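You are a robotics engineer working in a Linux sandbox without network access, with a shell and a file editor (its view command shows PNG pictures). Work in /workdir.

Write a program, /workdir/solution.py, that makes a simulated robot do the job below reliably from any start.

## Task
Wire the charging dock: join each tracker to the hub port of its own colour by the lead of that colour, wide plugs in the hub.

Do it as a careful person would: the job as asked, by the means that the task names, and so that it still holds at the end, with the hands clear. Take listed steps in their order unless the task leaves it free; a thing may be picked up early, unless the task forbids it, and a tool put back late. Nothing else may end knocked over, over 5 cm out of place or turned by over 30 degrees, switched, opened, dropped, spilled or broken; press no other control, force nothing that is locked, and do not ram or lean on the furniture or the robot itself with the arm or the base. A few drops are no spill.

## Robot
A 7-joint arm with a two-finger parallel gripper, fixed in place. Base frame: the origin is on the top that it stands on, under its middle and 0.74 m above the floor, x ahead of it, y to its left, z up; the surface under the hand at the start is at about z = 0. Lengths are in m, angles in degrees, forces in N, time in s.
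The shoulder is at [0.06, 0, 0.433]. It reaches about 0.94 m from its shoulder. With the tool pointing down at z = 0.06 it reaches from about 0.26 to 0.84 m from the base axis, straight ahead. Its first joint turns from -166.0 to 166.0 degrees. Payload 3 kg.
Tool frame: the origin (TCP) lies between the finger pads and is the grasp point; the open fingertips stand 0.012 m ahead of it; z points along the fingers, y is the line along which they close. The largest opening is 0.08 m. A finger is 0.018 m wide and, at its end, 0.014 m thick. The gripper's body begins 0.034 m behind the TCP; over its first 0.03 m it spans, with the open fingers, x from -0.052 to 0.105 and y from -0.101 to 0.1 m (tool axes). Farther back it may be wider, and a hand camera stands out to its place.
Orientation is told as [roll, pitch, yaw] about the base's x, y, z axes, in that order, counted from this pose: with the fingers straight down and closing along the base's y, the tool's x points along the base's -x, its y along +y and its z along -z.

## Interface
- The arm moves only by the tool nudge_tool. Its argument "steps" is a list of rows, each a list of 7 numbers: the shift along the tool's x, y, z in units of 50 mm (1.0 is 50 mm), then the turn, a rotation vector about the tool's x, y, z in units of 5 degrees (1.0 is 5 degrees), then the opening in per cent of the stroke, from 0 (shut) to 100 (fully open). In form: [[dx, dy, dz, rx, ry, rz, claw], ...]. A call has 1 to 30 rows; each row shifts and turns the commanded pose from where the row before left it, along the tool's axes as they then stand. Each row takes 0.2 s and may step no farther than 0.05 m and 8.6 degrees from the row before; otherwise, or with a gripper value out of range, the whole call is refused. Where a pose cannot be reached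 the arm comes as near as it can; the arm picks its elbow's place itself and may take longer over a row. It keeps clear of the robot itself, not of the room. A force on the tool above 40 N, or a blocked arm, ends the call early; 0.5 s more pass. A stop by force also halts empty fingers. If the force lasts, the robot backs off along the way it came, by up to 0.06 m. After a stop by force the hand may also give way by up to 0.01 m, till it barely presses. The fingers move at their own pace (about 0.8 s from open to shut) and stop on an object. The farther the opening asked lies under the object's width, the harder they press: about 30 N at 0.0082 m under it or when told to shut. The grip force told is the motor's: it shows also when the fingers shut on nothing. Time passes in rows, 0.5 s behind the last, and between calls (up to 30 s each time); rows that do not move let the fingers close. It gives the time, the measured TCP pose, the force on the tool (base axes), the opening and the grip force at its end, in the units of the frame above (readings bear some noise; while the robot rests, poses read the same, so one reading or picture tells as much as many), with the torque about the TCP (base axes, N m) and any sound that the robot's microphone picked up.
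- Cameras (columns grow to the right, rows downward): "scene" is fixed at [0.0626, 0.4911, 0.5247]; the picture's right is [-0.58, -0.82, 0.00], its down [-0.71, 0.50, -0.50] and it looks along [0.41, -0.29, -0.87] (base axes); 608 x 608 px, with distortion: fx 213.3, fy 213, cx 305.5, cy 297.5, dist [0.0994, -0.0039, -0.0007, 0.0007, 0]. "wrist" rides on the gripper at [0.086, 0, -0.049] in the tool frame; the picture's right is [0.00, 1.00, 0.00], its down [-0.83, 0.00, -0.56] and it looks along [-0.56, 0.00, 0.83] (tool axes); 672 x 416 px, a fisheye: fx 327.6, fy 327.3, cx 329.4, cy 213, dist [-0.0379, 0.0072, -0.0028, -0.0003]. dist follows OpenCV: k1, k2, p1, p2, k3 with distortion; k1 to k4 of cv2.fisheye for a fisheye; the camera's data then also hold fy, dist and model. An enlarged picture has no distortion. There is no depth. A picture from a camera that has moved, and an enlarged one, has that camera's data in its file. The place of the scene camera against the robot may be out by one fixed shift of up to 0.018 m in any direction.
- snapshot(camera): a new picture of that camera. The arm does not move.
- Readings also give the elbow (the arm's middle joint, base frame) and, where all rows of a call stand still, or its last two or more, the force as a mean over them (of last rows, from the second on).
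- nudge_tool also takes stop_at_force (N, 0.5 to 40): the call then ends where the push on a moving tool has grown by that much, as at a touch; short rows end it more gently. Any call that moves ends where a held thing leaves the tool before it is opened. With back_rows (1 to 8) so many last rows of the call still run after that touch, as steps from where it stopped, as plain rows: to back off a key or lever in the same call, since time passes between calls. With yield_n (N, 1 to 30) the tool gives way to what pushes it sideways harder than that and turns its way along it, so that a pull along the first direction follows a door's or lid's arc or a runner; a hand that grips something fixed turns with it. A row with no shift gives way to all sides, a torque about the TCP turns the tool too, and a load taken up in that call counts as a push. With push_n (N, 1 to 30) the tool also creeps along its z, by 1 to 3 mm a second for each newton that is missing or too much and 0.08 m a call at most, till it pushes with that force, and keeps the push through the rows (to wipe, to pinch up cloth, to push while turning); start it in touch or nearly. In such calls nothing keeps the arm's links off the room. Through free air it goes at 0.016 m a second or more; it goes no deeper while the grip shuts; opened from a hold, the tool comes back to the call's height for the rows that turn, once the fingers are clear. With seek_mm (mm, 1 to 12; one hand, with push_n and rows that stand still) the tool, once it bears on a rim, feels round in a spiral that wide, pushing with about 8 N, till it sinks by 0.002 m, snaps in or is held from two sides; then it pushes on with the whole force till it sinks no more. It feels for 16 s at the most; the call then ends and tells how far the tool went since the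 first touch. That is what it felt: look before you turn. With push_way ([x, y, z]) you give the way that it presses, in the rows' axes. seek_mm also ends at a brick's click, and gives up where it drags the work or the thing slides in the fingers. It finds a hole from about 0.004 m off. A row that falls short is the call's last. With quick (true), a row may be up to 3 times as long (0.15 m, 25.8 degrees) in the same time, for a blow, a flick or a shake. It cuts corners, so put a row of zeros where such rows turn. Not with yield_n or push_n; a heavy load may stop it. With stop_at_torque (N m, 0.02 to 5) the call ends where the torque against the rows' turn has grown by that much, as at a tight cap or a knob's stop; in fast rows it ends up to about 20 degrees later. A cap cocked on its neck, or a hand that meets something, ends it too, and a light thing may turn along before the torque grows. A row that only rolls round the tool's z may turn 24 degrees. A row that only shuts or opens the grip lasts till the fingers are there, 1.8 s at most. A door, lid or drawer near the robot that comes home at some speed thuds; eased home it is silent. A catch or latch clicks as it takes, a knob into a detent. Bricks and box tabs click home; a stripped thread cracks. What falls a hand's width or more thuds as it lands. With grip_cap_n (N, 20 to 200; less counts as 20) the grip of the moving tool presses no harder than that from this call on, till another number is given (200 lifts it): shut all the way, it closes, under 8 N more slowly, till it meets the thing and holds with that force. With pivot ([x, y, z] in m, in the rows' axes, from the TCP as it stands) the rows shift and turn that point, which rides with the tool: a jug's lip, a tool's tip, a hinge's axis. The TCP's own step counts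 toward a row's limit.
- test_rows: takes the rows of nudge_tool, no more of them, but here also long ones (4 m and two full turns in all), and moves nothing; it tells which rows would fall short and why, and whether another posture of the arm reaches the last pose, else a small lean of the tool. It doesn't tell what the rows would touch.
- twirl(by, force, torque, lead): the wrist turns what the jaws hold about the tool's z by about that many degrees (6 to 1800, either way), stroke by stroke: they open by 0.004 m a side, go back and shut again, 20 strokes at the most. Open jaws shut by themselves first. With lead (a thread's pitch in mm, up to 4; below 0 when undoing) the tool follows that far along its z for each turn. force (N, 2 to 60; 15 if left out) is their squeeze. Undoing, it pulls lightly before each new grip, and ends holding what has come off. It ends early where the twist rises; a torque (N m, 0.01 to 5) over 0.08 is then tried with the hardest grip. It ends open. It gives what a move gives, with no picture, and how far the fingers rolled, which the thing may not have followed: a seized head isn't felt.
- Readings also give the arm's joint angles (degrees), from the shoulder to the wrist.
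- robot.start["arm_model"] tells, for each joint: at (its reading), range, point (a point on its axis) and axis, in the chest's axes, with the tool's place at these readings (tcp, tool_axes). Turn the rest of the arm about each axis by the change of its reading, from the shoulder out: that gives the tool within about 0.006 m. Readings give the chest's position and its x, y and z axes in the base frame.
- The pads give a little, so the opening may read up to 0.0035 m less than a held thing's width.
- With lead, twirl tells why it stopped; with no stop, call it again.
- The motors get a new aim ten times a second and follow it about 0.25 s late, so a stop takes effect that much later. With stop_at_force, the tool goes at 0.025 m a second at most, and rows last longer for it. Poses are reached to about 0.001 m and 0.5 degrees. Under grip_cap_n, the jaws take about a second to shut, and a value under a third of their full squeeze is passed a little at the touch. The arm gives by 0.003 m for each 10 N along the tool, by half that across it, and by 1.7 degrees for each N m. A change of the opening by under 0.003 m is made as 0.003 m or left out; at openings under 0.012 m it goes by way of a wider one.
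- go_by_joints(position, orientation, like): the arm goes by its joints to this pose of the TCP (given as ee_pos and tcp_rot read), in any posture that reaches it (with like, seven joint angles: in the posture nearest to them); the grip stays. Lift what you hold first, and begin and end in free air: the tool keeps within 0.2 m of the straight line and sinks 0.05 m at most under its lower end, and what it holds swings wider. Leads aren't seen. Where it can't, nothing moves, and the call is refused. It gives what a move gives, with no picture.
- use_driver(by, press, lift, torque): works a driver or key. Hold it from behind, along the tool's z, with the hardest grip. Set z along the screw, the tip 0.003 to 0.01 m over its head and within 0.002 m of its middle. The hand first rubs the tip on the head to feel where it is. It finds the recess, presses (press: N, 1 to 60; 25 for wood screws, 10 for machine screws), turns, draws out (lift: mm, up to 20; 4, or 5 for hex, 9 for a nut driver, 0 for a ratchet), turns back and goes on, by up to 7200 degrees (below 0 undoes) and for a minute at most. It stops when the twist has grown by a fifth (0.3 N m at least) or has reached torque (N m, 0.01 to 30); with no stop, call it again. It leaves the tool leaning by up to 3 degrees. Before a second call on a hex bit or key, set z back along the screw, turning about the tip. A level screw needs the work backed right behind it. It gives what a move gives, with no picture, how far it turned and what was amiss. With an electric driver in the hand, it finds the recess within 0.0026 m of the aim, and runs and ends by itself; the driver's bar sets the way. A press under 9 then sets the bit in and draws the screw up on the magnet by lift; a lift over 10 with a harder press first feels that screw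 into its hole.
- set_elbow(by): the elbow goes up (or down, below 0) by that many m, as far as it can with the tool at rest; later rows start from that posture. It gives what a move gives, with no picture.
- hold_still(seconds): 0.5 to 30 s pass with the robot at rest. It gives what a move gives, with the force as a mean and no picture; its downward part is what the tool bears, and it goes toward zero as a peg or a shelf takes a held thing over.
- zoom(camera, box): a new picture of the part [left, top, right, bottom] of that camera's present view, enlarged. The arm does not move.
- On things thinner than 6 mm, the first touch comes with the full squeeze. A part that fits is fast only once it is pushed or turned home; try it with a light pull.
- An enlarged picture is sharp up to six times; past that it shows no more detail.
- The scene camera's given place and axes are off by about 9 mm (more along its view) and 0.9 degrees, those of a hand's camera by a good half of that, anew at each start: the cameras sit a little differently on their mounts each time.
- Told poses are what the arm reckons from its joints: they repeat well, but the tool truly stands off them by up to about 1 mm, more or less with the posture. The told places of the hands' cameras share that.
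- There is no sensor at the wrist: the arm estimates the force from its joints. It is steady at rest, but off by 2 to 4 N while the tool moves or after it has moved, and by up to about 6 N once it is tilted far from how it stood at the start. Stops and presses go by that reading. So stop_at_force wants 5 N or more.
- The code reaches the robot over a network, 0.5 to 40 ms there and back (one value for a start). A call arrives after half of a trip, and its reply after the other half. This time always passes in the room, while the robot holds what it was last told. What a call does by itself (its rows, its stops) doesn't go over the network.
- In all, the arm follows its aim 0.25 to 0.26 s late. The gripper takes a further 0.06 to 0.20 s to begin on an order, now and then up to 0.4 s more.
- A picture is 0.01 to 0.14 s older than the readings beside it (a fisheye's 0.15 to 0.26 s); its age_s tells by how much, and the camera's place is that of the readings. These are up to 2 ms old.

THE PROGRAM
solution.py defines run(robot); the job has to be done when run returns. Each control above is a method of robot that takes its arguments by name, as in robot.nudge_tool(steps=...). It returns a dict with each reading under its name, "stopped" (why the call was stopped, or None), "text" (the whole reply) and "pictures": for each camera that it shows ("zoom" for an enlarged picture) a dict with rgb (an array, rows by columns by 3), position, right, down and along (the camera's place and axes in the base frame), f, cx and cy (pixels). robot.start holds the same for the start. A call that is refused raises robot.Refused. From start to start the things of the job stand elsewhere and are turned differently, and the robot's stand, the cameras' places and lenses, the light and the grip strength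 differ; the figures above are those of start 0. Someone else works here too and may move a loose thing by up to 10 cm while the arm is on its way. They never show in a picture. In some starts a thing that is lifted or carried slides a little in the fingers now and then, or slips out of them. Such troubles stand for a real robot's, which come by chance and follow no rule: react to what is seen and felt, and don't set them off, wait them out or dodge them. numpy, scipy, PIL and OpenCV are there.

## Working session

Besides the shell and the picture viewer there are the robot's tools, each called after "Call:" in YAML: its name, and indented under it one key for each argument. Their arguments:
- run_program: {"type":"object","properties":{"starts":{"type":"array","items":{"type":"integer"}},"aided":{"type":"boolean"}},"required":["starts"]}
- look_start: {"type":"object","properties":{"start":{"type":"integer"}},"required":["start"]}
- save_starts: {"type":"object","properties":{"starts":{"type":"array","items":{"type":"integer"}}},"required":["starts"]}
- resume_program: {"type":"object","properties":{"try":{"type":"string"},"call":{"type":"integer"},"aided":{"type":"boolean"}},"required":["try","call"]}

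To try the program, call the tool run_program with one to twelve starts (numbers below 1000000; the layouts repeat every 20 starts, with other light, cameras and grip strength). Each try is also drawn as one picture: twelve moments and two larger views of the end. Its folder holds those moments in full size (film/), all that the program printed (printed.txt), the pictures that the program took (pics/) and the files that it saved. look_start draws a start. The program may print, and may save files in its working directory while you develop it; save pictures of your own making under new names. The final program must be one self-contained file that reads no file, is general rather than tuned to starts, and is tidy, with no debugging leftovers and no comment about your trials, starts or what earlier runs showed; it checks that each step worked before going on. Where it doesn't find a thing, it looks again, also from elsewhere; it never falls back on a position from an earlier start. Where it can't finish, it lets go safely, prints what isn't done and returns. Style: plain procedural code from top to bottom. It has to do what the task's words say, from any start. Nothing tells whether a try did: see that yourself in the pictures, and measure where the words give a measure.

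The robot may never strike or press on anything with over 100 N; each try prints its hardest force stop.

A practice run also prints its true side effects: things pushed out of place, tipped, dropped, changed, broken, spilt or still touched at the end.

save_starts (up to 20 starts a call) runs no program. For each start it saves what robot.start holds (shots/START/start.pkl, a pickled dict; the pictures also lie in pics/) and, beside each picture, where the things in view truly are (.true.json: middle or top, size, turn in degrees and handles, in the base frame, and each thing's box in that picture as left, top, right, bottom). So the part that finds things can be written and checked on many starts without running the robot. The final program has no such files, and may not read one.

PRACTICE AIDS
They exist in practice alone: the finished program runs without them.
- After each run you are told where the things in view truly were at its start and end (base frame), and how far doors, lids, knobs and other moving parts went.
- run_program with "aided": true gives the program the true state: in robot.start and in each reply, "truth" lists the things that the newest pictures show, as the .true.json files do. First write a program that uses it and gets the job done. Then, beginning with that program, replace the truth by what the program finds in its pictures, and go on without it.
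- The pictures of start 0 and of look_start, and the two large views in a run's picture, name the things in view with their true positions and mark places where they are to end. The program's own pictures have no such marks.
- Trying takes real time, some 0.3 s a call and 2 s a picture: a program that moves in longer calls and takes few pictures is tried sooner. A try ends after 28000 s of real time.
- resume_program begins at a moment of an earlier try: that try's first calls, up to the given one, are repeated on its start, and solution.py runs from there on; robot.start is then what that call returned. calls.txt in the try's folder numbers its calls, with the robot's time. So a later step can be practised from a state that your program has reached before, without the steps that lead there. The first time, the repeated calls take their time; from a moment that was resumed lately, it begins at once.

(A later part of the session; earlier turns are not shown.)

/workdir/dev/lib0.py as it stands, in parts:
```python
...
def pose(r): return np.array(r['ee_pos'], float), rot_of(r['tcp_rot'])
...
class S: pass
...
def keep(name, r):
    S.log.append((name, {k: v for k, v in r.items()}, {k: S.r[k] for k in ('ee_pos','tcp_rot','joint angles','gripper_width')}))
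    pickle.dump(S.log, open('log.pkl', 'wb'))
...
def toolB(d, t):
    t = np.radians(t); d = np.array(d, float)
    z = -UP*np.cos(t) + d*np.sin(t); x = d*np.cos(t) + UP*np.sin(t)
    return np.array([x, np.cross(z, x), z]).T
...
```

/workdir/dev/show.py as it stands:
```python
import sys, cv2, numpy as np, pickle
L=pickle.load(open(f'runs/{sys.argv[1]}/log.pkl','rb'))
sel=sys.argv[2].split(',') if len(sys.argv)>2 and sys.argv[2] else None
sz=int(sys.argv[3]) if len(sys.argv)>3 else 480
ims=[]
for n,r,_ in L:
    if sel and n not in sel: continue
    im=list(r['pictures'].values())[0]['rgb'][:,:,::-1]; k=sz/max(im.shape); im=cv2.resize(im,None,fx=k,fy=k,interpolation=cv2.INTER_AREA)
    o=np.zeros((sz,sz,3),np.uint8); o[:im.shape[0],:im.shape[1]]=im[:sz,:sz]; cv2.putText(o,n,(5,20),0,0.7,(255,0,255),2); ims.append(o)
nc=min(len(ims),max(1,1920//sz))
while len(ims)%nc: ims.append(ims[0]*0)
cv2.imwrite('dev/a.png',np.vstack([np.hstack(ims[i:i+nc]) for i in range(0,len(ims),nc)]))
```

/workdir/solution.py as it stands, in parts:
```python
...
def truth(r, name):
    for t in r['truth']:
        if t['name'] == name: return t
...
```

Call:
run_program:
  starts: [1]
  aided: true

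```text
start 1: the program ran to its end; ended at 30 s after 42 calls; force stops 0; side effects: yellow lead hub is still touched; picture: runs/008_start1/film.png
truly, at the start (base frame, m): red lead middle [0.59, 0.426, 0.002]; wide red plug middle [0.608, 0.323, 0.005], turned 173.0 degrees; narrow red plug middle [0.548, 0.332, 0.005], turned 173.0 degrees; yellow lead middle [0.445, 0.454, 0.002]; wide yellow plug middle [0.486, 0.358, 0.005], turned -174.0 degrees; narrow yellow plug middle [0.427, 0.353, 0.005], turned -174.0 degrees; green lead middle [0.304, 0.458, 0.003]; wide green plug middle [0.361, 0.371, 0.005], turned -164.0 degrees; narrow green plug middle [0.303, 0.356, 0.005], turned -165.0 degrees; blue lead middle [0.281, 0.451, 0.004]; wide blue plug middle [0.255, 0.334, 0.005], turned 159.0 degrees; narrow blue plug middle [0.207, 0.402, 0.005], turned 155.0 degrees; white lead middle [0.133, 0.425, 0.002]; wide white plug middle [0.157, 0.324, 0.005], turned 177.0 degrees; narrow white plug middle [0.098, 0.329, 0.005], turned 177.0 degrees
truly, at the end (base frame, m): red lead middle [0.59, 0.426, 0.002]; wide red plug middle [0.608, 0.323, 0.005], turned 173.0 degrees; narrow red plug middle [0.548, 0.332, 0.005], turned 173.0 degrees; yellow lead middle [0.379, 0.398, 0.012]; wide yellow plug middle [0.375, 0.285, 0.035], turned -180.0 degrees; narrow yellow plug middle [0.422, 0.342, 0.005], turned -126.0 degrees; green lead middle [0.304, 0.458, 0.003]; wide green plug middle [0.361, 0.371, 0.005], turned -163.0 degrees; narrow green plug middle [0.303, 0.356, 0.005], turned -165.0 degrees; blue lead middle [0.281, 0.451, 0.004]; wide blue plug middle [0.255, 0.334, 0.005], turned 159.0 degrees; narrow blue plug middle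 [0.207, 0.402, 0.005], turned 155.0 degrees; white lead middle [0.133, 0.425, 0.002]; wide white plug middle [0.157, 0.324, 0.005], turned 177.0 degrees; narrow white plug middle [0.098, 0.329, 0.005], turned 177.0 degrees
 [0.3749, 0.3024, 0.0444] [-0.1, 25.0, 89.8] [-1.0, -1.9, 2.1] 0.015 37.0 None
go [0.3754 0.3023 0.0445] 18.6 [0.3759, 0.302, 0.0442] [-0.1, 25.1, 89.8] [-0.6, -1.1, 1.8] 0.015 37.2 None
go [0.3754 0.3023 0.0445] 19.3 [0.3747, 0.3024, 0.045] [-0.1, 25.1, 90.3] [-0.6, -0.2, 1.2] 0.015 37.0 None
go [0.3754 0.3023 0.0445] 20.1 [0.3758, 0.302, 0.0439] [-0.1, 25.1, 89.8] [-0.1, 0.7, 2.6] 0.015 37.1 None
[47.5, 39.5, -0.6, 128.0, -29.6, 35.0, -15.1]
([0.376, 0.299, 0.033], -180.0, 90, [0.029, 0.038])
shift [ 0.     -0.0015  0.    ] 20.8 [0.3764, 0.3009, 0.0439] [-0.1, 25.1, 89.8] [-0.1, 0.5, 3.7] 0.015 37.2 None [0.29, 0.07, -0.12] []
shift [ 0.     -0.0015  0.    ] 21.6 [0.3759, 0.2994, 0.0452] [-0.1, 25.0, 89.8] [-1.2, 2.9, 2.3] 0.015 37.0 None [-0.04, -0.1, -0.05] []
shift [ 0.     -0.0015  0.    ] 22.3 [0.3764, 0.298, 0.0443] [-0.1, 25.1, 89.8] [-1.8, 1.3, 2.0] 0.015 37.6 None [0.06, -0.01, -0.05] []
shift [ 0.     -0.0015  0.    ] 23.0 [0.3759, 0.2965, 0.0445] [-0.1, 25.1, 89.8] [-0.4, 0.6, 2.8] 0.015 36.8 None [0.16, -0.18, -0.03] []
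shift [ 0.     -0.0015  0.    ] 23.7 [0.3761, 0.2958, 0.0448] [-0.1, 24.9, 89.8] [-0.5, 3.4, 1.6] 0.015 37.1 None [0.06, -0.29, -0.01] []
shift [ 0.     -0.0015  0.    ] 24.5 [0.3761, 0.2957, 0.0449] [-0.1, 24.8, 89.9] [-2.1, 5.7, 0.8] 0.015 37.1 None [0.11, -0.28, -0.03] []
shift [ 0.     -0.0015  0.    ] 25.2 [0.3757, 0.2944, 0.0449] [-0.2, 24.6, 89.9] [-2.2, 6.3, 0.0] 0.015 36.4 None [0.32, -0.18, 0.07] []
shift [ 0.     -0.0015  0.    ] 25.9 [0.3756, 0.294, 0.0449] [-0.1, 24.5, 89.9] [-4.4, 9.0, -0.9] 0.015 36.8 None [0.38, -0.23, 0.06] []
shift [ 0.     -0.0015  0.    ] 26.6 [0.3753, 0.293, 0.0449] [-0.2, 24.4, 89.9] [-3.6, 10.0, -1.4] 0.015 36.8 None [0.34, -0.12, 0.06] []
shift [ 0.     -0.0015  0.    ] 27.3 [0.3753, 0.2929, 0.0449] [-0.1, 24.3, 90.0] [-5.6, 12.5, -1.8] 0.015 36.7 None [0.39, -0.11, 0.03] []
shift [ 0.     -0.0015  0.    ] 28.1 [0.3754, 0.2914, 0.0451] [-0.2, 24.1, 90.0] [-4.2, 14.2, -3.1] 0.015 37.7 None [0.48, -0.03, -0.06] []
shift [ 0.     -0.0015  0.    ] 28.8 [0.3753, 0.2913, 0.0452] [-0.2, 24.0, 90.0] [-3.1, 16.5, -3.7] 0.015 37.3 None [0.51, -0.01, -0.04] []
shift [ 0.     -0.0015  0.    ] 29.5 [0.3753, 0.2913, 0.0453] [-0.2, 23.8, 90.1] [-4.6, 19.3, -4.3] 0.015 36.9 None [0.56, -0.01, -0.06] []
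shift [ 0.     -0.0015  0.    ] 30.2 [0.3752, 0.2878, 0.0453] [-0.3, 24.0, 90.0] [-2.3, 15.2, -3.8] 0.015 37.2 None [0.58, 0.03, -0.01] ['heard: snap']
([0.375, 0.285, 0.035], -180.0, 89, [0.029, 0.04])
```

```bash
cd /workdir; cat runs/008_start1/printed.txt | head -32; python3 dev/show.py 008_start1
```

```text
go [0.4857 0.361  0.08  ] 3.2 [0.4856, 0.3612, 0.0803] [0.3, 25.3, 96.4] [-1.4, 1.0, 3.4] 0.0317 0.1 None
[43.1, 44.7, 1.6, 107.1, -28.1, 48.3, -29.3]
go [0.4857 0.361  0.02  ] 4.2 [0.4867, 0.3614, 0.0201] [-0.2, 24.8, 96.0] [-0.9, 0.6, 0.7] 0.0317 0.1 None
go [0.4857 0.361  0.02  ] 4.9 [0.4852, 0.3606, 0.02] [-0.2, 24.7, 95.5] [-2.2, -0.8, 1.3] 0.0317 0.1 None
go [0.4857 0.361  0.02  ] 5.6 [0.4851, 0.3607, 0.0198] [0.1, 25.2, 96.1] [-0.6, -0.8, 0.6] 0.0317 0.2 None
go [0.4857 0.361  0.02  ] 6.3 [0.4859, 0.3612, 0.0198] [0.1, 25.2, 96.1] [0.1, -1.8, 1.0] 0.0317 0.0 None
shift [0, 0, -0.001] 7.0 [0.486, 0.3612, 0.0187] [0.1, 25.2, 96.1] [-0.6, -0.9, 1.2] 0.0317 0.1 None [0.06, 0.03, -0.01] []
shift [0, 0, -0.001] 7.8 [0.4859, 0.3612, 0.0177] [0.1, 25.2, 96.1] [-1.6, 0.1, 0.8] 0.0317 0.2 None [0.07, -0.01, 0.1] []
shift [0, 0, -0.001] 8.5 [0.4859, 0.3611, 0.0166] [0.1, 25.2, 96.1] [-1.4, 1.0, 1.9] 0.0317 0.2 None [0.02, -0.11, 0.13] []
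shift [0, 0, -0.001] 9.2 [0.4861, 0.3613, 0.0163] [0.1, 25.2, 96.1] [-1.4, 1.5, 2.3] 0.0317 0.0 None [-0.01, -0.08, 0.14] []
shift [0, 0, -0.001] 9.9 [0.4861, 0.3613, 0.0155] [0.1, 25.2, 96.1] [-2.7, 0.2, 2.7] 0.0317 0.0 None [0.19, -0.26, 0.26] []
shift [0, 0, -0.001] 10.7 [0.4863, 0.3614, 0.015] [0.0, 25.2, 96.0] [-3.0, -1.6, 5.8] 0.0317 0.1 None [0.26, -0.18, 0.21] []
shift [0, 0, -0.001] 11.4 [0.4863, 0.3614, 0.015] [0.0, 25.2, 96.0] [-4.1, -2.7, 8.9] 0.0317 0.2 None [0.25, -0.17, 0.22] []
shift [0, 0, 0.002] 12.1 [0.4862, 0.3614, 0.015] [0.1, 25.2, 96.1] [-2.5, -0.8, 3.5] 0.0317 0.0 None [0.25, -0.16, 0.23] []
still 13.3 [0.4861, 0.3614, 0.015] [0.1, 25.2, 96.1] [-2.2, -1.1, 3.1] 0.015 37.7 None
still 14.2 [0.4861, 0.3614, 0.015] [0.1, 25.2, 96.1] [-2.2, -1.0, 3.1] 0.015 37.2 None
([0.486, 0.358, 0.005], -174.0, 90, [0.0, 0.009])
shift [0, 0, 0.03] 15.3 [0.4864, 0.3607, 0.0456] [0.1, 25.2, 96.1] [-0.6, -0.2, 0.8] 0.015 37.2 None [0.04, 0.02, 0.13] []
([0.487, 0.358, 0.035], -174.0, 90, [0.03, 0.04])
go [0.3754 0.3223 0.0445] 17.2 [0.375, 0.3228, 0.0438] [0.1, 24.7, 90.2] [1.1, -0.3, 0.7] 0.015 36.8 None
go [0.3754 0.3023 0.0445] 17.9 [0.3749, 0.3024, 0.0444] [-0.1, 25.0, 89.8] [-1.0, -1.9, 2.1] 0.015 37.0 None
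go [0.3754 0.3023 0.0445] 18.6 [0.3759, 0.302, 0.0442] [-0.1, 25.1, 89.8] [-0.6, -1.1, 1.8] 0.015 37.2 None
go [0.3754 0.3023 0.0445] 19.3 [0.3747, 0.3024, 0.045] [-0.1, 25.1, 90.3] [-0.6, -0.2, 1.2] 0.015 37.0 None
go [0.3754 0.3023 0.0445] 20.1 [0.3758, 0.302, 0.0439] [-0.1, 25.1, 89.8] [-0.1, 0.7, 2.6] 0.015 37.1 None
[47.5, 39.5, -0.6, 128.0, -29.6, 35.0, -15.1]
([0.376, 0.299, 0.033], -180.0, 90, [0.029, 0.038])
shift [ 0.     -0.0015  0.    ] 20.8 [0.3764, 0.3009, 0.0439] [-0.1, 25.1, 89.8] [-0.1, 0.5, 3.7] 0.015 37.2 None [0.29, 0.07, -0.12] []
shift [ 0.     -0.0015  0.    ] 21.6 [0.3759, 0.2994, 0.0452] [-0.1, 25.0, 89.8] [-1.2, 2.9, 2.3] 0.015 37.0 None [-0.04, -0.1, -0.05] []
shift [ 0.     -0.0015  0.    ] 22.3 [0.3764, 0.298, 0.0443] [-0.1, 25.1, 89.8] [-1.8, 1.3, 2.0] 0.015 37.6 None [0.06, -0.01, -0.05] []
shift [ 0.     -0.0015  0.    ] 23.0 [0.3759, 0.2965, 0.0445] [-0.1, 25.1, 89.8] [-0.4, 0.6, 2.8] 0.015 36.8 None [0.16, -0.18, -0.03] []
shift [ 0.     -0.0015  0.    ] 23.7 [0.3761, 0.2958, 0.0448] [-0.1, 24.9, 89.8] [-0.5, 3.4, 1.6] 0.015 37.1 None [0.06, -0.29, -0.01] []
shift [ 0.     -0.0015  0.    ] 24.5 [0.3761, 0.2957, 0.0449] [-0.1, 24.8, 89.9] [-2.1, 5.7, 0.8] 0.015 37.1 None [0.11, -0.28, -0.03] []
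```

View /workdir/dev/a.png

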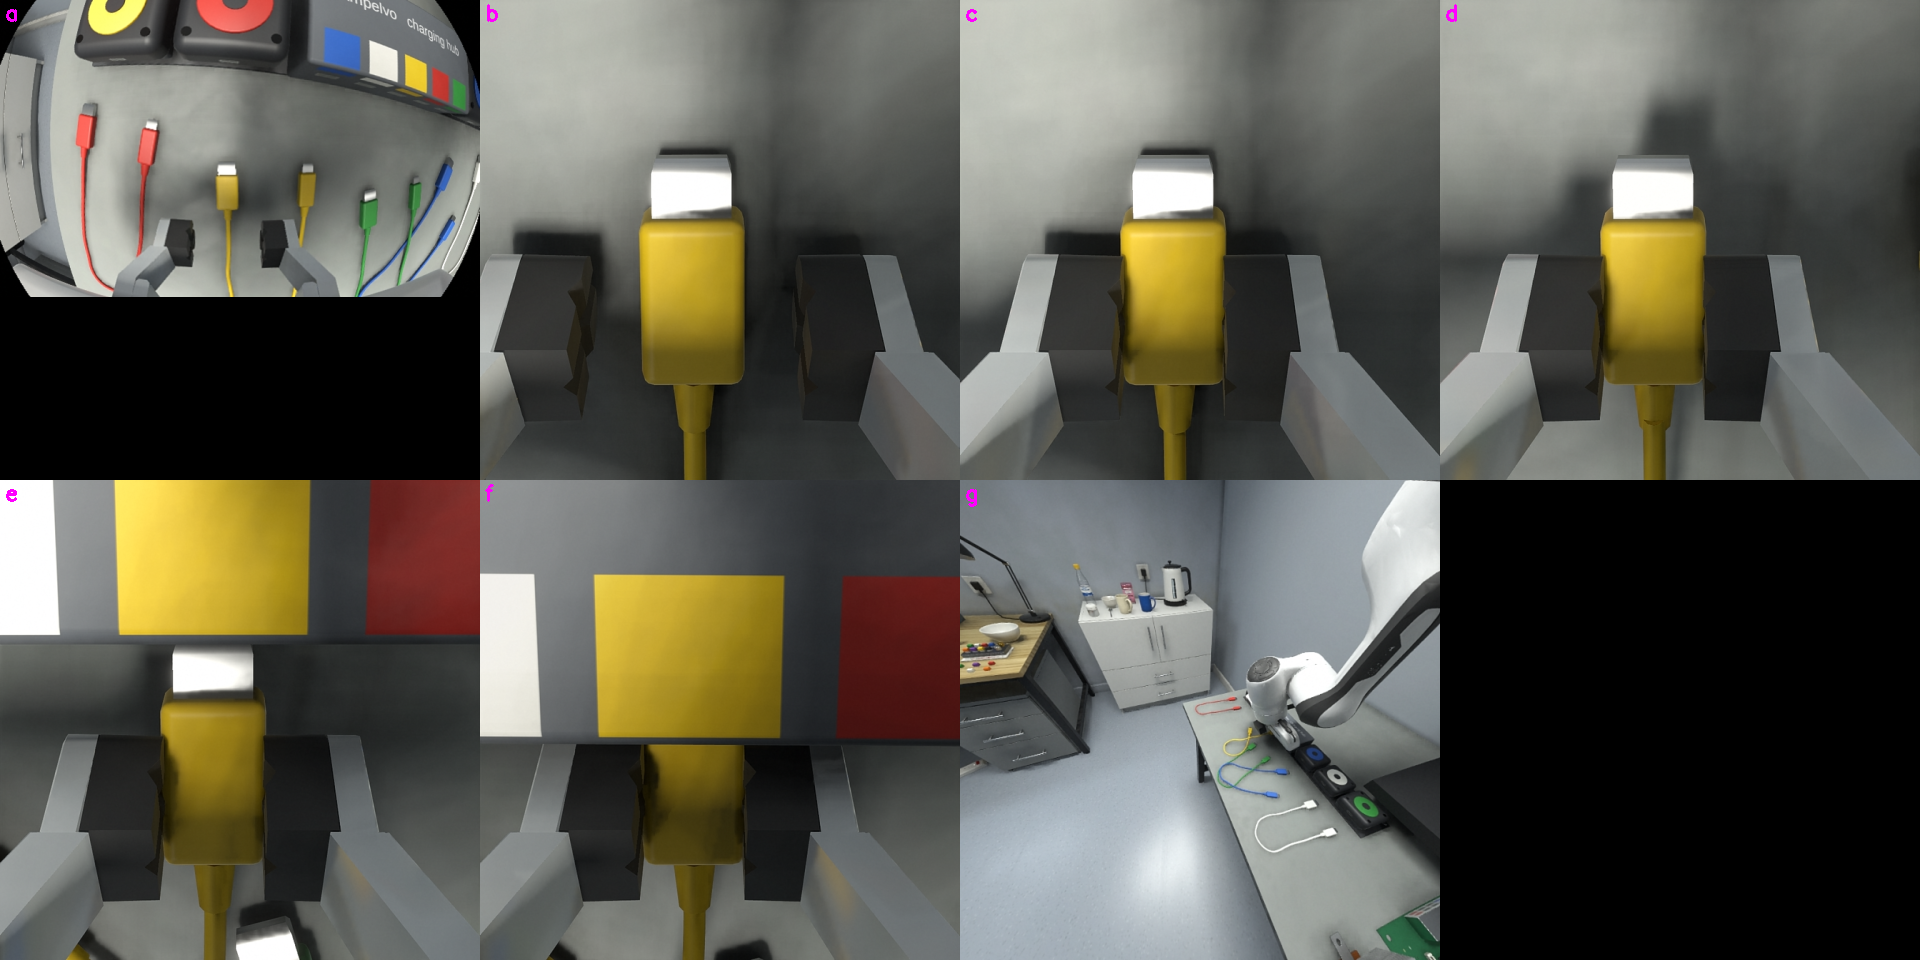

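```bash
cd /workdir; sed -n 20,30p runs/008_start1/calls.txt; cat > dev/e7.py <<'E'
def run(robot):
    S.r = robot.start
    D = np.array([0,-1.,0]); R = toolB(D, 25)
    base = np.array([0.3754, 0.2708+0.0255+0.002, 0.0445])
    def q(v, n=1):
        Rr = pose(S.r)[1]
        S.r = robot.nudge_tool(steps=[[float(a) for a in Rr.T@np.array(v)/0.05/n]+[0,0,0,0]]*n)
    import io, contextlib
    for dx, dz in [(0,0),(0,0.7),(0,1.4),(0,2.1),(0,3),(0,-0.7),(0,-1.4),(0,-2.1),(0,-3),(0.8,0),(1.6,0),(2.4,0),(-0.8,0),(-1.6,0),(-2.4,0)]:
        tgt = base + np.array([dx,0,dz])/1000
        for k in range(3):
            e = tgt - pose(S.r)[0]
            if np.abs(e).max() < 0.00025: break
            q(e*(1 if k==0 else 0.5))
        out = [((pose(S.r)[0]-base)*1000).round(1).tolist()]
        for k in range(3):
            q(D*0.003, 3); out.append((((pose(S.r)[0]-base)*1000).round(1).tolist(), S.r['force'], S.r.get('heard')))
        print((dx,dz), *out)
        q(-D*0.009, 3)
    r = robot.zoom(camera='wrist', box=[230,190,430,390]); keep('f', r)
E
cat dev/lib0.py dev/e7.py > solution.py
```

```text
20 15.3 s zoom
21 17.2 s nudge_tool
22 17.9 s nudge_tool
23 18.6 s nudge_tool
24 19.3 s nudge_tool
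25 20.1 s nudge_tool
26 20.1 s zoom
27 20.8 s nudge_tool
28 21.6 s nudge_tool
29 22.3 s nudge_tool
30 23.0 s nudge_tool
```

Call:
resume_program:
  try: "008_start1"
  call: 25

```text
start 1: the program ran to its end; ended at 116 s after 101 calls; force stops 0; side effects: yellow lead hub is still touched; picture: runs/009_start1/film.png
truly, at the start (base frame, m): red lead middle [0.59, 0.426, 0.002]; wide red plug middle [0.608, 0.323, 0.005], turned 173.0 degrees; narrow red plug middle [0.548, 0.332, 0.005], turned 173.0 degrees; yellow lead middle [0.445, 0.454, 0.002]; wide yellow plug middle [0.486, 0.358, 0.005], turned -174.0 degrees; narrow yellow plug middle [0.427, 0.353, 0.005], turned -174.0 degrees; green lead middle [0.304, 0.458, 0.003]; wide green plug middle [0.361, 0.371, 0.005], turned -164.0 degrees; narrow green plug middle [0.303, 0.356, 0.005], turned -165.0 degrees; blue lead middle [0.281, 0.451, 0.004]; wide blue plug middle [0.255, 0.334, 0.005], turned 159.0 degrees; narrow blue plug middle [0.207, 0.402, 0.005], turned 155.0 degrees; white lead middle [0.133, 0.425, 0.002]; wide white plug middle [0.157, 0.324, 0.005], turned 177.0 degrees; narrow white plug middle [0.098, 0.329, 0.005], turned 177.0 degrees
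truly, at the end (base frame, m): red lead middle [0.59, 0.426, 0.002]; wide red plug middle [0.608, 0.323, 0.005], turned 173.0 degrees; narrow red plug middle [0.548, 0.332, 0.005], turned 173.0 degrees; yellow lead middle [0.376, 0.403, 0.009]; wide yellow plug middle [0.373, 0.295, 0.034], turned 180.0 degrees; narrow yellow plug middle [0.422, 0.342, 0.005], turned -127.0 degrees; green lead middle [0.304, 0.458, 0.003]; wide green plug middle [0.361, 0.371, 0.005], turned -163.0 degrees; narrow green plug middle [0.303, 0.356, 0.005], turned -165.0 degrees; blue lead middle [0.281, 0.451, 0.004]; wide blue plug middle [0.255, 0.334, 0.005], turned 159.0 degrees; narrow blue plug middle [0.207, 0.402, 0.005], turned 155.0 degrees; white lead middle [0.133, 0.425, 0.002]; wide white plug middle [0.157, 0.324, 0.005], turned 177.0 degrees; narrow white plug middle [0.098, 0.329, 0.005], turned 177.0 degrees
(0, 0) [-0.1, -0.1, 0.2] ([-0.1, -2.1, 0.2], [-1.8, 2.0, -0.9], None) ([0.1, -3.2, 0.2], [-1.8, 5.0, 1.6], None) ([0.0, -4.4, 0.1], [-2.6, 10.7, 0.0], None)
(0, 0.7) [0.7, -0.2, 0.7] ([0.5, -2.5, 0.5], [-1.3, 5.2, -2.8], None) ([0.2, -4.1, 0.5], [-1.5, 9.3, -6.0], None) ([0.1, -4.4, 0.6], [-2.5, 13.3, -7.0], None)
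(0, 1.4) [-0.1, -0.5, 1.1] ([-0.1, -2.1, 0.4], [-0.8, 2.0, -3.6], None) ([0.1, -3.5, 0.7], [-1.1, 5.6, -4.4], None) ([-0.1, -4.7, 0.3], [-2.4, 10.2, -5.1], None)
(0, 2.1) [-0.2, -0.2, 2.5] ([0.0, -2.6, 1.8], [0.6, -0.7, -1.9], None) ([0.0, -3.4, 2.0], [-1.4, 3.3, -0.1], None) ([-0.4, -4.7, 2.2], [0.6, 8.6, -1.8], None)
(0, 3) [0.2, -0.2, 3.3] ([0.3, -2.6, 2.2], [-1.8, 2.6, -0.8], None) ([0.0, -3.6, 2.2], [-2.0, 5.8, -2.5], None) ([-0.2, -4.8, 2.4], [-1.2, 9.8, -5.3], None)
(0, -0.7) [-0.5, 0.0, -0.9] ([0.0, -2.3, -0.9], [-2.7, 2.7, -0.3], None) ([-0.2, -2.4, -0.5], [-2.7, 9.6, -1.8], None) ([0.4, -4.4, 1.2], [-3.0, 7.7, 3.2], None)
(0, -1.4) [-0.3, 0.1, -1.2] ([0.1, -2.2, -1.6], [-2.1, -0.4, 1.7], None) ([0.0, -2.3, -1.2], [-1.4, 5.9, -0.4], None) ([0.1, -4.4, 0.3], [-4.7, 8.6, 1.1], None)
(0, -2.1) [-0.4, -0.1, -2.6] ([-0.3, -2.8, -1.5], [-1.1, 1.9, 1.2], None) ([0.1, -3.8, -1.1], [-0.6, 5.1, 2.4], None) ([0.2, -4.5, -0.9], [-0.8, 8.2, 1.0], None)
(0, -3) [-0.5, 0.3, -2.8] ([0.1, -2.5, -2.9], [-0.8, -2.8, 0.0], None) ([0.0, -3.0, -2.2], [-1.8, 2.8, 1.2], None) ([-0.3, -4.6, -2.0], [-2.1, 6.5, -0.1], None)
(0.8, 0) [1.0, -0.2, 0.2] ([1.1, -2.2, 0.1], [-0.1, 4.2, 0.9], None) ([0.8, -2.3, 0.4], [-0.4, 9.5, -0.4], None) ([0.6, -2.3, 1.1], [0.3, 15.7, -4.4], None)
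(1.6, 0) [2.0, 0.6, 0.1] ([2.0, -2.0, -0.3], [-0.1, -0.9, 0.8], None) ([1.7, -2.1, 0.0], [-0.5, 5.4, -1.5], None) ([1.5, -2.1, 0.9], [-0.1, 12.5, -5.0], None)
(2.4, 0) [2.3, -0.1, 0.0] ([2.7, -2.2, 0.0], [-2.7, 2.5, 1.8], None) ([2.7, -2.2, 0.2], [-2.0, 8.8, -0.6], None) ([2.4, -2.4, 0.6], [-0.7, 16.0, -2.3], None)
(-0.8, 0) [-0.5, 0.1, 0.2] ([-0.5, -2.5, 0.0], [-1.0, 1.0, 0.8], None) ([-0.7, -2.7, 0.1], [-0.8, 7.2, -4.0], None) ([-0.8, -2.8, 0.2], [-0.9, 13.3, -4.0], None)
(-1.6, 0) [-1.4, -0.3, 0.0] ([-1.3, -2.6, -0.1], [-0.1, 1.5, 0.3], None) ([-1.4, -2.6, 0.1], [-1.2, 7.2, -1.6], None) ([-1.4, -2.7, 0.3], [-0.8, 13.8, -4.2], None)
(-2.4, 0) [-2.7, 0.0, 0.7] ([-2.2, -2.1, 0.4], [-0.5, 1.7, -0.6], None) ([-2.4, -2.1, 0.7], [-0.6, 7.9, -2.7], None) ([-2.5, -2.2, 0.8], [-0.6, 14.3, -2.6], None)
```

```bash
cd /workdir; mkdir -p src; cat > src/a_base.py <<'E'
"""Wire the charging dock: each lead joins the hub port and the tracker of its colour."""
import itertools

import cv2
import numpy as np
from scipy import ndimage
from scipy.optimize import least_squares, linear_sum_assignment
from scipy.spatial.transform import Rotation

UP = np.array([0.0, 0.0, 1.0])
COLOURS = ("red", "yellow", "green", "blue", "white")
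HUES = {"red": 3.0, "yellow": 52.0, "green": 125.0, "blue": 217.0}

# The dock's build, in its own frame: x along it, y out of the ports' face, z up from the bench.
HUB_PITCH = 0.029
HUB_TOP = 0.0562
LABEL_WIDTH = 0.0222
TOP_LABEL_Y = (-0.0019, -0.0226)
FRONT_LABEL_Z = (0.0448, 0.0532)
PORT_Z = 0.034
RIMS = {"wide": (0.0139, 0.0063), "narrow": (0.0097, 0.0043)}
FIRST_TRACKER, TRACKER_PITCH = 0.114, 0.066

# The hand's build, in the tool frame.
CAMERA_AT = np.array([0.0855, 0.0, -0.0495])
CAMERA_AXES = np.array([[0.0, 1.0, 0.0], [-0.8274, 0.0, -0.5616], [-0.5616, 0.0, 0.8274]]).T
TOOL_DOWN = np.diag([-1.0, 1.0, -1.0])


def unit(v):
    return v / (np.linalg.norm(v, axis=-1, keepdims=True) + 1e-12)


def spin(rotvec):
    return Rotation.from_rotvec(rotvec).as_matrix()


def heading(angle):
    return np.array([np.cos(angle), np.sin(angle), 0.0])


def angle_between(a, b):
    return np.degrees(np.linalg.norm(Rotation.from_matrix(a.T @ b).as_rotvec()))


# ---------------------------------------------------------------- cameras

def make_view(picture, mount=None):
    """A picture with its camera; mount holds the shift, turn and focal error found by calibration."""
    view = dict(picture)
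    view["told_axes"] = Rotation.from_matrix(np.array([picture[k] for k in ("right", "down", "along")]).T).as_matrix()
    return mounted(view, np.zeros(7) if mount is None else mount)


def mounted(view, mount):
    told = view["told_axes"]
    return dict(view, axes=told @ spin(mount[3:6]), centre=view["position"] + told @ mount[:3],
                focal=view["f"] * (1 + mount[6]))


def lens_radius(view, tangent):
    """Distance from the picture's middle, in focal lengths, of a ray that has this tangent."""
    k = view.get("dist")
    if k is None:
        return tangent
    if view["model"] == "fisheye":
        a = np.arctan(tangent)
        return a * np.polyval([k[3], k[2], k[1], k[0], 1.0], a * a)
    return tangent * np.polyval([k[1], k[0], 1.0], tangent * tangent)


def project(view, points):
    q = (points - view["centre"]) @ view["axes"]
    xy = q[..., :2] / np.maximum(q[..., 2:], 1e-3)
    if view.get("dist") is not None:
        r = np.linalg.norm(xy, axis=-1, keepdims=True) + 1e-9
        xy = xy * lens_radius(view, r) / r
    return xy * view["focal"] + [view["cx"], view["cy"]]


def rays(view, pixels):
    xy = (np.asarray(pixels, float) - [view["cx"], view["cy"]]) / view["focal"]
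    if view.get("dist") is not None:
        tangents = np.tan(np.linspace(0, 1.3 if view["model"] == "fisheye" else 1.15, 400))
        r = np.linalg.norm(xy, axis=-1, keepdims=True) + 1e-9
        xy = xy * np.interp(r, lens_radius(view, tangents), tangents) / r
    return np.concatenate([xy, np.ones_like(xy[..., :1])], -1) @ view["axes"].T


def on_level(view, pixels, z):
    d = rays(view, pixels)
    return view["centre"] + d * (z - view["centre"][2]) / np.minimum(d[..., 2:], -1e-3)


def in_picture(view, pixels, margin=4):
    rows, columns = view["rgb"].shape[:2]
    return (pixels.min(-1) > margin) & (pixels[..., 0] < columns - margin) & (pixels[..., 1] < rows - margin)


def sample(image, pixels):
    """The picture's values at pixels of any shape (..., 2)."""
    flat = pixels.reshape(-1, 2).astype(np.float32)
    padded = np.resize(flat, (len(flat) // 1024 + 1, 1024, 2))
    values = cv2.remap(image, padded[..., 0], padded[..., 1], cv2.INTER_LINEAR, borderMode=cv2.BORDER_REPLICATE)
    return values.reshape(-1, *image.shape[2:])[:len(flat)].reshape(pixels.shape[:-1] + image.shape[2:])


def balanced(rgb):
    """The picture without its colour cast, as floats."""
    image = rgb.astype(np.float32)
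    some = image[::6, ::6].reshape(-1, 3)
    top = some.max(1)
    grey = some[(top > 50) & (top < 250) & (some.min(1) > 0.65 * top)]
    if len(grey) > 50:
        image /= np.median(grey / grey.mean(1, keepdims=True), axis=0)
    return image


def hue_masks(image, least=0.25):
    hsv = cv2.cvtColor(image, cv2.COLOR_RGB2HSV)
    strong = (hsv[..., 1] > least) & (hsv[..., 1] * hsv[..., 2] > 20)
    return {name: strong & (np.abs((hsv[..., 0] - hue + 180) % 360 - 180) < 23) for name, hue in HUES.items()}
E
cat > src/c_dock.py <<'E'


# ---------------------------------------------------------------- the dock

def colour_patches(view):
    """Compact coloured patches, as if they lay level with the hub's top: (colour, middle, area)."""
    patches = []
    for colour, mask in hue_masks(balanced(view["rgb"])).items():
        for outline in cv2.findContours(mask.astype(np.uint8), cv2.RETR_EXTERNAL, cv2.CHAIN_APPROX_SIMPLE)[0]:
            if cv2.contourArea(outline) < 12:
                continue
            flat = (on_level(view, outline[:, 0], HUB_TOP)[:, :2] * 1000).astype(np.float32)
            middle, sides, _ = cv2.minAreaRect(flat)
            area = cv2.contourArea(flat)
            if 13 < min(sides) and max(sides) < 52 and area > 0.6 * sides[0] * sides[1]:
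                patches.append((colour, np.r_[np.array(middle) / 1000, HUB_TOP], area / 1e6))
    return patches


def find_hub(view):
    """The row of five labels on the hub's top: its middle, its direction and the colours along it."""
    patches = colour_patches(view)
    labels = [p for p in patches if 0.00022 < p[2] < 0.0008]
    best = None
    for row in itertools.product(*[[p for p in labels if p[0] == colour] for colour in HUES]):
        points = np.array([p[1] for p in row])
        if np.ptp(points, axis=0).max() > 5 * HUB_PITCH:
            continue
        along = np.linalg.svd(points - points.mean(0))[2][0]
        slots = np.round((points @ along - (points @ along).min()) / HUB_PITCH).astype(int)
        if len(set(slots)) < 4 or slots.max() > 4:
            continue
        first = (points - np.outer(slots * HUB_PITCH, along)).mean(0)
        misfit = np.abs(points - first - np.outer(slots * HUB_PITCH, along)).max()
        free = [s for s in range(slots.max() - 4, 5) if s not in slots]
        shades = [sample(view["rgb"], project(view, first + along * s * HUB_PITCH)).min() for s in free]
        slots = np.r_[slots, free[int(np.argmax(shades))]]
        if misfit < 0.006 and (best is None or misfit < best[0]):
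            best = (misfit, first + along * slots.mean() * HUB_PITCH, along, [COLOURS[i] for i in np.argsort(slots)])
    if best is None:
        return None
    _, middle, along, order = best
    # The trackers' discs stand behind the line of the labels, which tells the front from the back.
    out = np.cross(UP, along)
    behind = [(p[1] - middle) @ out for p in patches if p[2] > 0.0007 and abs((p[1] - middle) @ out) < 0.035]
    if not behind:
        return None
    if np.median(behind) > 0:
        along, order = -along, order[::-1]
    return {"middle": middle, "yaw": np.arctan2(along[1], along[0]), "order": order}
E
cat > dev/t1.py <<'E'
exec(open('src/a_base.py').read()+open('src/c_dock.py').read())
import pickle,time
for s in range(20):
    d=pickle.load(open(f'shots/{s}/start.pkl','rb')); o=[]
    for c in ('scene','wrist'):
        t=time.process_time(); h=find_hub(make_view(d['pictures'][c]))
        o.append(None if h is None else (h['middle'][:2].round(3).tolist(),round(float(np.degrees(h['yaw']))),''.join(x[0] for x in h['order']),round(time.process_time()-t,2)))
    print(s,o)
E
python3 dev/t1.py
```

```text
0 [([0.26, 0.255], 0, 'grywb', 0.11), ([0.276, 0.26], 1, 'grywb', 0.06)]
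1 [None, ([0.376, 0.256], 1, 'grywb', 0.06)]
2 [None, None]
3 [None, ([0.313, 0.215], 3, 'grywb', 0.06)]
4 [None, None]
5 [None, None]
6 [None, None]
7 [([0.379, 0.275], 0, 'grywb', 0.08), ([0.373, 0.264], 0, 'grywb', 0.06)]
8 [([0.294, 0.178], 0, 'grywb', 0.07), ([0.271, 0.214], 0, 'grywb', 0.06)]
9 [None, None]
10 [([0.387, 0.247], 0, 'grywb', 0.08), ([0.373, 0.257], 1, 'grywb', 0.06)]
11 [([0.368, 0.264], -1, 'grywb', 0.08), ([0.367, 0.261], 3, 'grywb', 0.06)]
12 [None, ([0.38, 0.26], 0, 'grywb', 0.06)]
13 [([0.372, 0.264], 0, 'grywb', 0.08), ([0.376, 0.262], 1, 'grywb', 0.07)]
14 [None, None]
15 [None, ([0.33, 0.263], 1, 'grywb', 0.07)]
16 [None, None]
17 [None, None]
18 [([0.384, 0.272], 1, 'grywb', 0.08), ([0.37, 0.256], 0, 'grywb', 0.06)]
19 [([0.37, 0.276], 0, 'grywb', 0.09), None]
```

```bash
cd /workdir; cat > src/b_arm.py <<'E'


# ---------------------------------------------------------------- the arm

def tool_axes(way, tilt):
    """Fingers leaning by tilt degrees from straight down toward the level direction way, camera ahead."""
    t = np.radians(tilt)
    x, z = way * np.cos(t) + UP * np.sin(t), way * np.sin(t) - UP * np.cos(t)
    return np.array([x, np.cross(z, x), z]).T


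def note(arm, reply):
    """Keep the readings of a reply; after a stop the commanded pose is the measured one."""
    arm["reply"] = reply
    arm["pos"] = np.array(reply["ee_pos"], float)
    arm["axes"] = Rotation.from_euler("xyz", reply["tcp_rot"], degrees=True).as_matrix() @ TOOL_DOWN
    arm["force"] = np.array(reply["force"], float)
    arm["width"] = reply["gripper_width"]
    if reply["stopped"] or "aim" not in arm:
        arm["aim"], arm["aim_axes"] = arm["pos"], arm["axes"]
    return reply


def leg(pos=None, axes=None, opening=None, step=0.045, rows=1):
    """One stretch of a move; what is left out stays as it is."""
    return pos, axes, opening, step, rows


def move(arm, *legs, **options):
    """Run the legs, in as few calls as may be. False where the arm was stopped."""
    rows, aims = [], []
    pos, axes = arm["aim"], arm["aim_axes"]
    for to, to_axes, opening, step, least in legs:
        to, to_axes = pos if to is None else to, axes if to_axes is None else to_axes
        if opening is not None:
            arm["opening"] = opening
        turn = Rotation.from_matrix(axes.T @ to_axes).as_rotvec()
        count = int(np.ceil(max(least, np.linalg.norm(to - pos) / step, np.degrees(np.linalg.norm(turn)) / 8.3)))
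        shift = (to - pos) / count
        for _ in range(count):
            rows.append(np.r_[axes.T @ shift / 0.05, np.degrees(turn) / count / 5, arm["opening"] / 0.0008].tolist())
            pos, axes = pos + shift, axes @ spin(turn / count)
            aims.append((pos, axes))
    arm["heard"] = ""
    for first in range(0, len(rows), 30):
        arm["aim"], arm["aim_axes"] = aims[min(first + 30, len(rows)) - 1]
        reply = note(arm, arm["robot"].nudge_tool(steps=rows[first:first + 30], **options))
        arm["heard"] += str(reply.get("heard", ""))
        if reply["stopped"]:
            return False
    return True


def fly(arm, *legs):
    """A move that ends in free air, where the measured pose has to agree with the commanded one."""
    move(arm, *legs)
    if np.linalg.norm(arm["pos"] - arm["aim"]) < 0.003 and angle_between(arm["axes"], arm["aim_axes"]) < 2:
        return not arm["reply"]["stopped"]
    arm["aim"], arm["aim_axes"] = arm["pos"], arm["axes"]
    return False


def look(arm, size=None, middle=(330, 208)):
    """A picture from the hand: the whole of it, or a square of that size enlarged."""
    if size is None:
        return make_view(arm["robot"].snapshot(camera="wrist")["pictures"]["wrist"], arm["mount"])
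    left, top = int(np.clip(middle[0] - size / 2, 0, 672 - size)), int(np.clip(middle[1] - size / 2, 0, 416 - size))
    reply = arm["robot"].zoom(camera="wrist", box=[left, top, left + size, top + size])
    return make_view(reply["pictures"]["zoom"], arm["mount"])


def camera_to(arm, place, way, tilt):
    """Bring the hand's camera to that place and let the arm come to rest."""
    axes = tool_axes(way, tilt)
    return fly(arm, leg(place - axes @ CAMERA_AT, axes), leg())
E
cat >> src/c_dock.py <<'E'


def dock_points(pose, local):
    """Points of the dock's frame in the base frame; pose is the hub's front foot and the dock's yaw."""
    return np.asarray(local) @ spin(UP * pose[3]).T + pose[:3]


def rim_corners(x, kind):
    w, h = np.array(RIMS[kind]) / 2
    return [[x - w, 0, PORT_Z - h], [x + w, 0, PORT_Z - h], [x + w, 0, PORT_Z + h], [x - w, 0, PORT_Z + h]]


def hub_outlines():
    """The rectangles printed on the hub, as (corners, is a thin line, lies on the top)."""
    outlines = []
    for x in np.arange(-2, 3) * HUB_PITCH:
        a, b = x - LABEL_WIDTH / 2, x + LABEL_WIDTH / 2
        (y0, y1), (z0, z1) = TOP_LABEL_Y, FRONT_LABEL_Z
        outlines.append(([[a, y0, HUB_TOP], [b, y0, HUB_TOP], [b, y1, HUB_TOP], [a, y1, HUB_TOP]], False, True))
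        outlines.append(([[a, 0, z0], [b, 0, z0], [b, 0, z1], [a, 0, z1]], False, False))
        outlines.append((rim_corners(x, "wide"), True, False))
    return outlines


def outline_marks(view, pose, outlines, reach):
    """Where the rectangles' sides show, within reach pixels: (points on the dock, pixels, normals)."""
    corners = np.array([o[0] for o in outlines])
    sides = np.roll(corners, -1, 1) - corners
    local = (corners[:, :, None] + sides[:, :, None] * np.array([[0.25], [0.5], [0.75]])).reshape(-1, 3)
    thin, on_top = (np.repeat([o[i] for o in outlines], 12) for i in (1, 2))
    pixels = project(view, dock_points(pose, local))
    along = unit(project(view, dock_points(pose, local + np.repeat(sides.reshape(-1, 3), 3, 0) * 0.01)) - pixels)
    outward = pixels - project(view, dock_points(pose, np.repeat(corners.mean(1), 12, 0)))
    normals = along[:, ::-1] * [1, -1]
    half = (outward * normals).sum(1)
    normals *= np.sign(half)[:, None]
    steps = np.arange(-reach - 1, reach + 1.1, 0.25)
    probes = pixels[:, None, None] + normals[:, None, None] * steps[:, None, None] \
        + along[:, None, None] * np.arange(-2, 3)[:, None]
    shade = sample(cv2.GaussianBlur(view["rgb"].max(2).astype(np.float32), (0, 0), 0.8), probes).mean(2)
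    score = np.where(thin[:, None], 4 * shade[:, 4:-4] - 2 * (shade[:, 8:] + shade[:, :-8]), shade[:, :-8] - shade[:, 8:])
    steps, peak = steps[4:-4], score.argmax(1)
    weights = np.maximum(score - 0.6 * score.max(1)[:, None], 0) * (np.abs(steps - steps[peak][:, None]) < 2)
    found = pixels + normals * ((weights * steps).sum(1) / (weights.sum(1) + 1e-9))[:, None]
    facing = unit(view["centre"] - dock_points(pose, local)) @ heading(pose[3] + np.pi / 2)
    good = (score.max(1) > 8) & (peak > 0) & (peak < len(steps) - 1) & in_picture(view, pixels, 8) \
        & (on_top | (facing > 0.4)) & (np.abs(half) > 2)
    return local[good], found[good], normals[good]


def fit_mount(views, marks, mount, pose):
    """The camera's mount and the dock's pose that agree best with the marks of all views."""
    def misfit(x):
        parts = [((project(mounted(view, x[:7]), dock_points(x[7:], local)) - found) * normals).sum(1)
                 for view, (local, found, normals) in zip(views, marks)]
        return np.concatenate(parts + [x[:7] / 0.01])
    fit = least_squares(misfit, np.r_[mount, pose], loss="soft_l1", f_scale=0.5, x_scale=0.001, max_nfev=25)
    return fit.x[:7], fit.x[7:], np.median(np.abs(fit.fun))


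def rim_offset(view, pose, x, kind):
    """How well a port's rim shows near its place on the face, and how far it stands off that place."""
    grid = np.stack(np.meshgrid(np.arange(-60, 61), np.arange(-45, 46)), -1) * 0.0002
    local = np.stack([x + grid[..., 0], 0 * grid[..., 0], PORT_Z + grid[..., 1]], -1)
    pixels = project(view, dock_points(pose, local))
    if not in_picture(view, pixels).all():
        return 0.0, np.zeros(3)
    face = sample(view["rgb"].min(2).astype(np.float32), pixels)
    w, h = np.array(RIMS[kind]) / 2
    edge = np.maximum(np.abs(grid[..., 0]) - w, np.abs(grid[..., 1]) - h)[15:-15, 15:-15]
    score = cv2.matchTemplate(face - cv2.GaussianBlur(face, (0, 0), 8),
                              np.exp(-(edge / 0.0005) ** 2).astype(np.float32), cv2.TM_CCOEFF_NORMED)
    row, column = ndimage.center_of_mass(np.maximum(score - 0.8 * score.max(), 0) + 1e-9)
    return float(score.max()), np.array([column - 15, 0, row - 15]) * 0.0002


def disc_colours(views, pose, x):
    """How much of each colour shows on the disc of the tracker at x."""
    turn = np.linspace(0, 2 * np.pi, 60, endpoint=False)
    ring = np.concatenate([np.c_[x + r * np.cos(turn), r * np.sin(turn) - 0.030, 0 * turn + HUB_TOP]
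                           for r in (0.011, 0.014, 0.017)])
    shares = np.zeros(len(COLOURS))
    for view in views:
        pixels = project(view, dock_points(pose, ring))
        seen = in_picture(view, pixels)
        masks = hue_masks(sample(view["balanced"], pixels)[None], 0.35)
        shares[:4] = np.maximum(shares[:4], [(masks[c][0] & seen).mean() for c in HUES])
    shares[4] = 0.02
    return np.sqrt(shares)


def search_hub(arm):
    """The hub as the first pictures show it, else from places round the robot."""
    for camera in ("wrist", "scene"):
        hub = find_hub(make_view(arm["robot"].start["pictures"][camera]))
        if hub:
            return hub
    bearing = np.arctan2(arm["pos"][1], arm["pos"][0])
    for turn in (0, 0.4, -0.4, 0.8, -0.8, 1.2, -1.2):
        camera_to(arm, heading(bearing + turn) * 0.45 + UP * 0.35, heading(bearing + turn - 2.6), 34)
        hub = find_hub(look(arm)) or find_hub(look(arm, 416))
        if hub:
            return hub
    return None


def measure_dock(arm, hub):
    """Calibrate the hand's camera on the hub and find all ten ports. None where that fails."""
    yaw, order = hub["yaw"], hub["order"]
    middle = hub["middle"]
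    views, marks = [], []
    for turn, tilt, slant, distance in ((-0.7, 45, 30, 0.20), (0.0, 14, -15, 0.19), (0.7, 50, 35, 0.19), (0.0, 62, 45, 0.19)):
        way = heading(yaw - np.pi / 2 + turn)
        camera_to(arm, middle + distance * (UP * np.cos(np.radians(slant)) - way * np.sin(np.radians(slant))), way, tilt)
        view = look(arm, 340, (330, 213 - 5.7 * (slant - tilt + 34)))
        seen = find_hub(view)
        if seen and seen["order"] == order:
            middle = seen["middle"]
            local = np.array([[x * HUB_PITCH, np.mean(TOP_LABEL_Y), HUB_TOP] for x in (-2, 0, 2)])
            pose = np.r_[middle - dock_points(np.r_[0, 0, 0, seen["yaw"]], local[1]), seen["yaw"]]
            views.append(view)
            marks.append((np.repeat(local, 2, 0), np.repeat(project(view, dock_points(pose, local)), 2, 0),
                          np.tile(np.eye(2), (3, 1))))
    if len(views) < 3:
        return None
    outlines = hub_outlines()
    mount, pose, error = fit_mount(views, marks, np.zeros(7), pose)
    for reach, chosen in ((7, outlines[::3]), (5, outlines[::3]), (3, outlines), (2, outlines)):
        marks = [outline_marks(mounted(view, mount), pose, chosen, reach) for view in views]
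        mount, pose, error = fit_mount(views, marks, mount, pose)
    print("calibration", np.round(mount * 1000, 2), np.round(pose * 1000, 2), round(error, 2), [len(m[0]) for m in marks])
    if error > 0.6 or sum(len(m[0]) for m in marks) < 200:
        return None
    arm["mount"] = mount
    way = heading(pose[3] - np.pi / 2)
    views = [mounted(view, mount) for view in views]
    for x in (-0.18, 0.18):
        camera_to(arm, dock_points(pose, [x, 0.14, 0.185]), way, 62)
        views.append(look(arm, 400, (330, 200)))
    for view in views:
        view["balanced"] = balanced(view["rgb"])
    places = [side * (FIRST_TRACKER + k * TRACKER_PITCH) for side in (-1, 1) for k in range(3)]
    rims = [rim_offset(views[-1 if x > 0 else -2], pose, x, "narrow") for x in places]
    print("rims", [(round(s, 2), np.round(o * 1000, 2).tolist()) for s, o in rims])
    found = sorted(range(len(places)), key=lambda i: -rims[i][0])[:5]
    if min(rims[i][0] for i in found) < 0.4:
        return None
    shares = np.array([disc_colours(views, pose, places[i]) for i in found])
    print("discs", [places[i] for i in found], shares.round(2).tolist())
    ports = {(colour, "wide"): dock_points(pose, [(k - 2) * HUB_PITCH, 0, PORT_Z]) for k, colour in enumerate(order)}
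    for row, column in zip(*linear_sum_assignment(-shares)):
        ports[COLOURS[column], "narrow"] = dock_points(pose, rims[found[row]][1] + [places[found[row]], 0, PORT_Z])
    return {"pose": pose, "way": way, "along": heading(pose[3]), "ports": ports}
E
cat > dev/harness.py <<'E'


import pickle as _pickle, time as _time
_inner = run
LOG = []
class _Spy:
    def __init__(s, robot):
        s._r = robot; s.start = robot.start; s.Refused = robot.Refused; s.n = 0; s.truth = {}
        s.f = open('log.pkl', 'wb'); _pickle.dump(('start', {}, robot.start), s.f); s.keep(robot.start)
    def keep(s, r):
        for t in r.get('truth', []) or []: s.truth[t['name']] = t
    def __getattr__(s, name):
        f = getattr(s._r, name)
        def call(**kw):
            r = f(**kw); s.n += 1; s.keep(r)
            q = dict(r); q['pictures'] = {c: {k: v for k, v in p.items() if k != 'rgb'} for c, p in r.get('pictures', {}).items()}
            _pickle.dump((name, kw, q), s.f); s.f.flush()
            if 'ee_pos' in r:
                print('  #%d' % s.n, r['t'], r['ee_pos'], r['tcp_rot'], 'F', r['force'], 'w', r['gripper_width'], r['grasp_force'], [round(j) for j in r['joint angles']], r.get('heard', ''), r['stopped'] or '', file=s.out)
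            else: print('  #%d' % s.n, name, kw if name != 'test_rows' else r['text'], file=s.out)
            s.out.flush()
            return r
        return call
def run(robot):
    import builtins
    spy = _Spy(robot); spy.out = open('trace.txt', 'w'); plain = builtins.print
    def both(*a, **k):
        if 'file' in k: return plain(*a, **k)
        plain(*a, file=spy.out); spy.out.flush()
    globals()['print'] = both
    t0 = _time.time()
    try: _inner(spy)
    finally: plain('real s', round(_time.time() - t0), 'cpu', round(_time.process_time(), 1))
E
cat > dev/e8.py <<'E'


def run(robot):
    arm = {"robot": robot, "mount": np.zeros(7), "opening": 0.08}
    note(arm, robot.start)
    hub = search_hub(arm); print(hub)
    dock = measure_dock(arm, hub); print(dock)
    for x in (0.17, -0.02, -0.2):
        camera_to(arm, dock_points(dock["pose"], [x, 0.11, 0.26]), dock["way"], 30)
        look(arm, 400)
    look(arm)
E
cat src/a_base.py src/b_arm.py src/c_dock.py dev/e8.py dev/harness.py > solution.py
```

```text
(no output)
```

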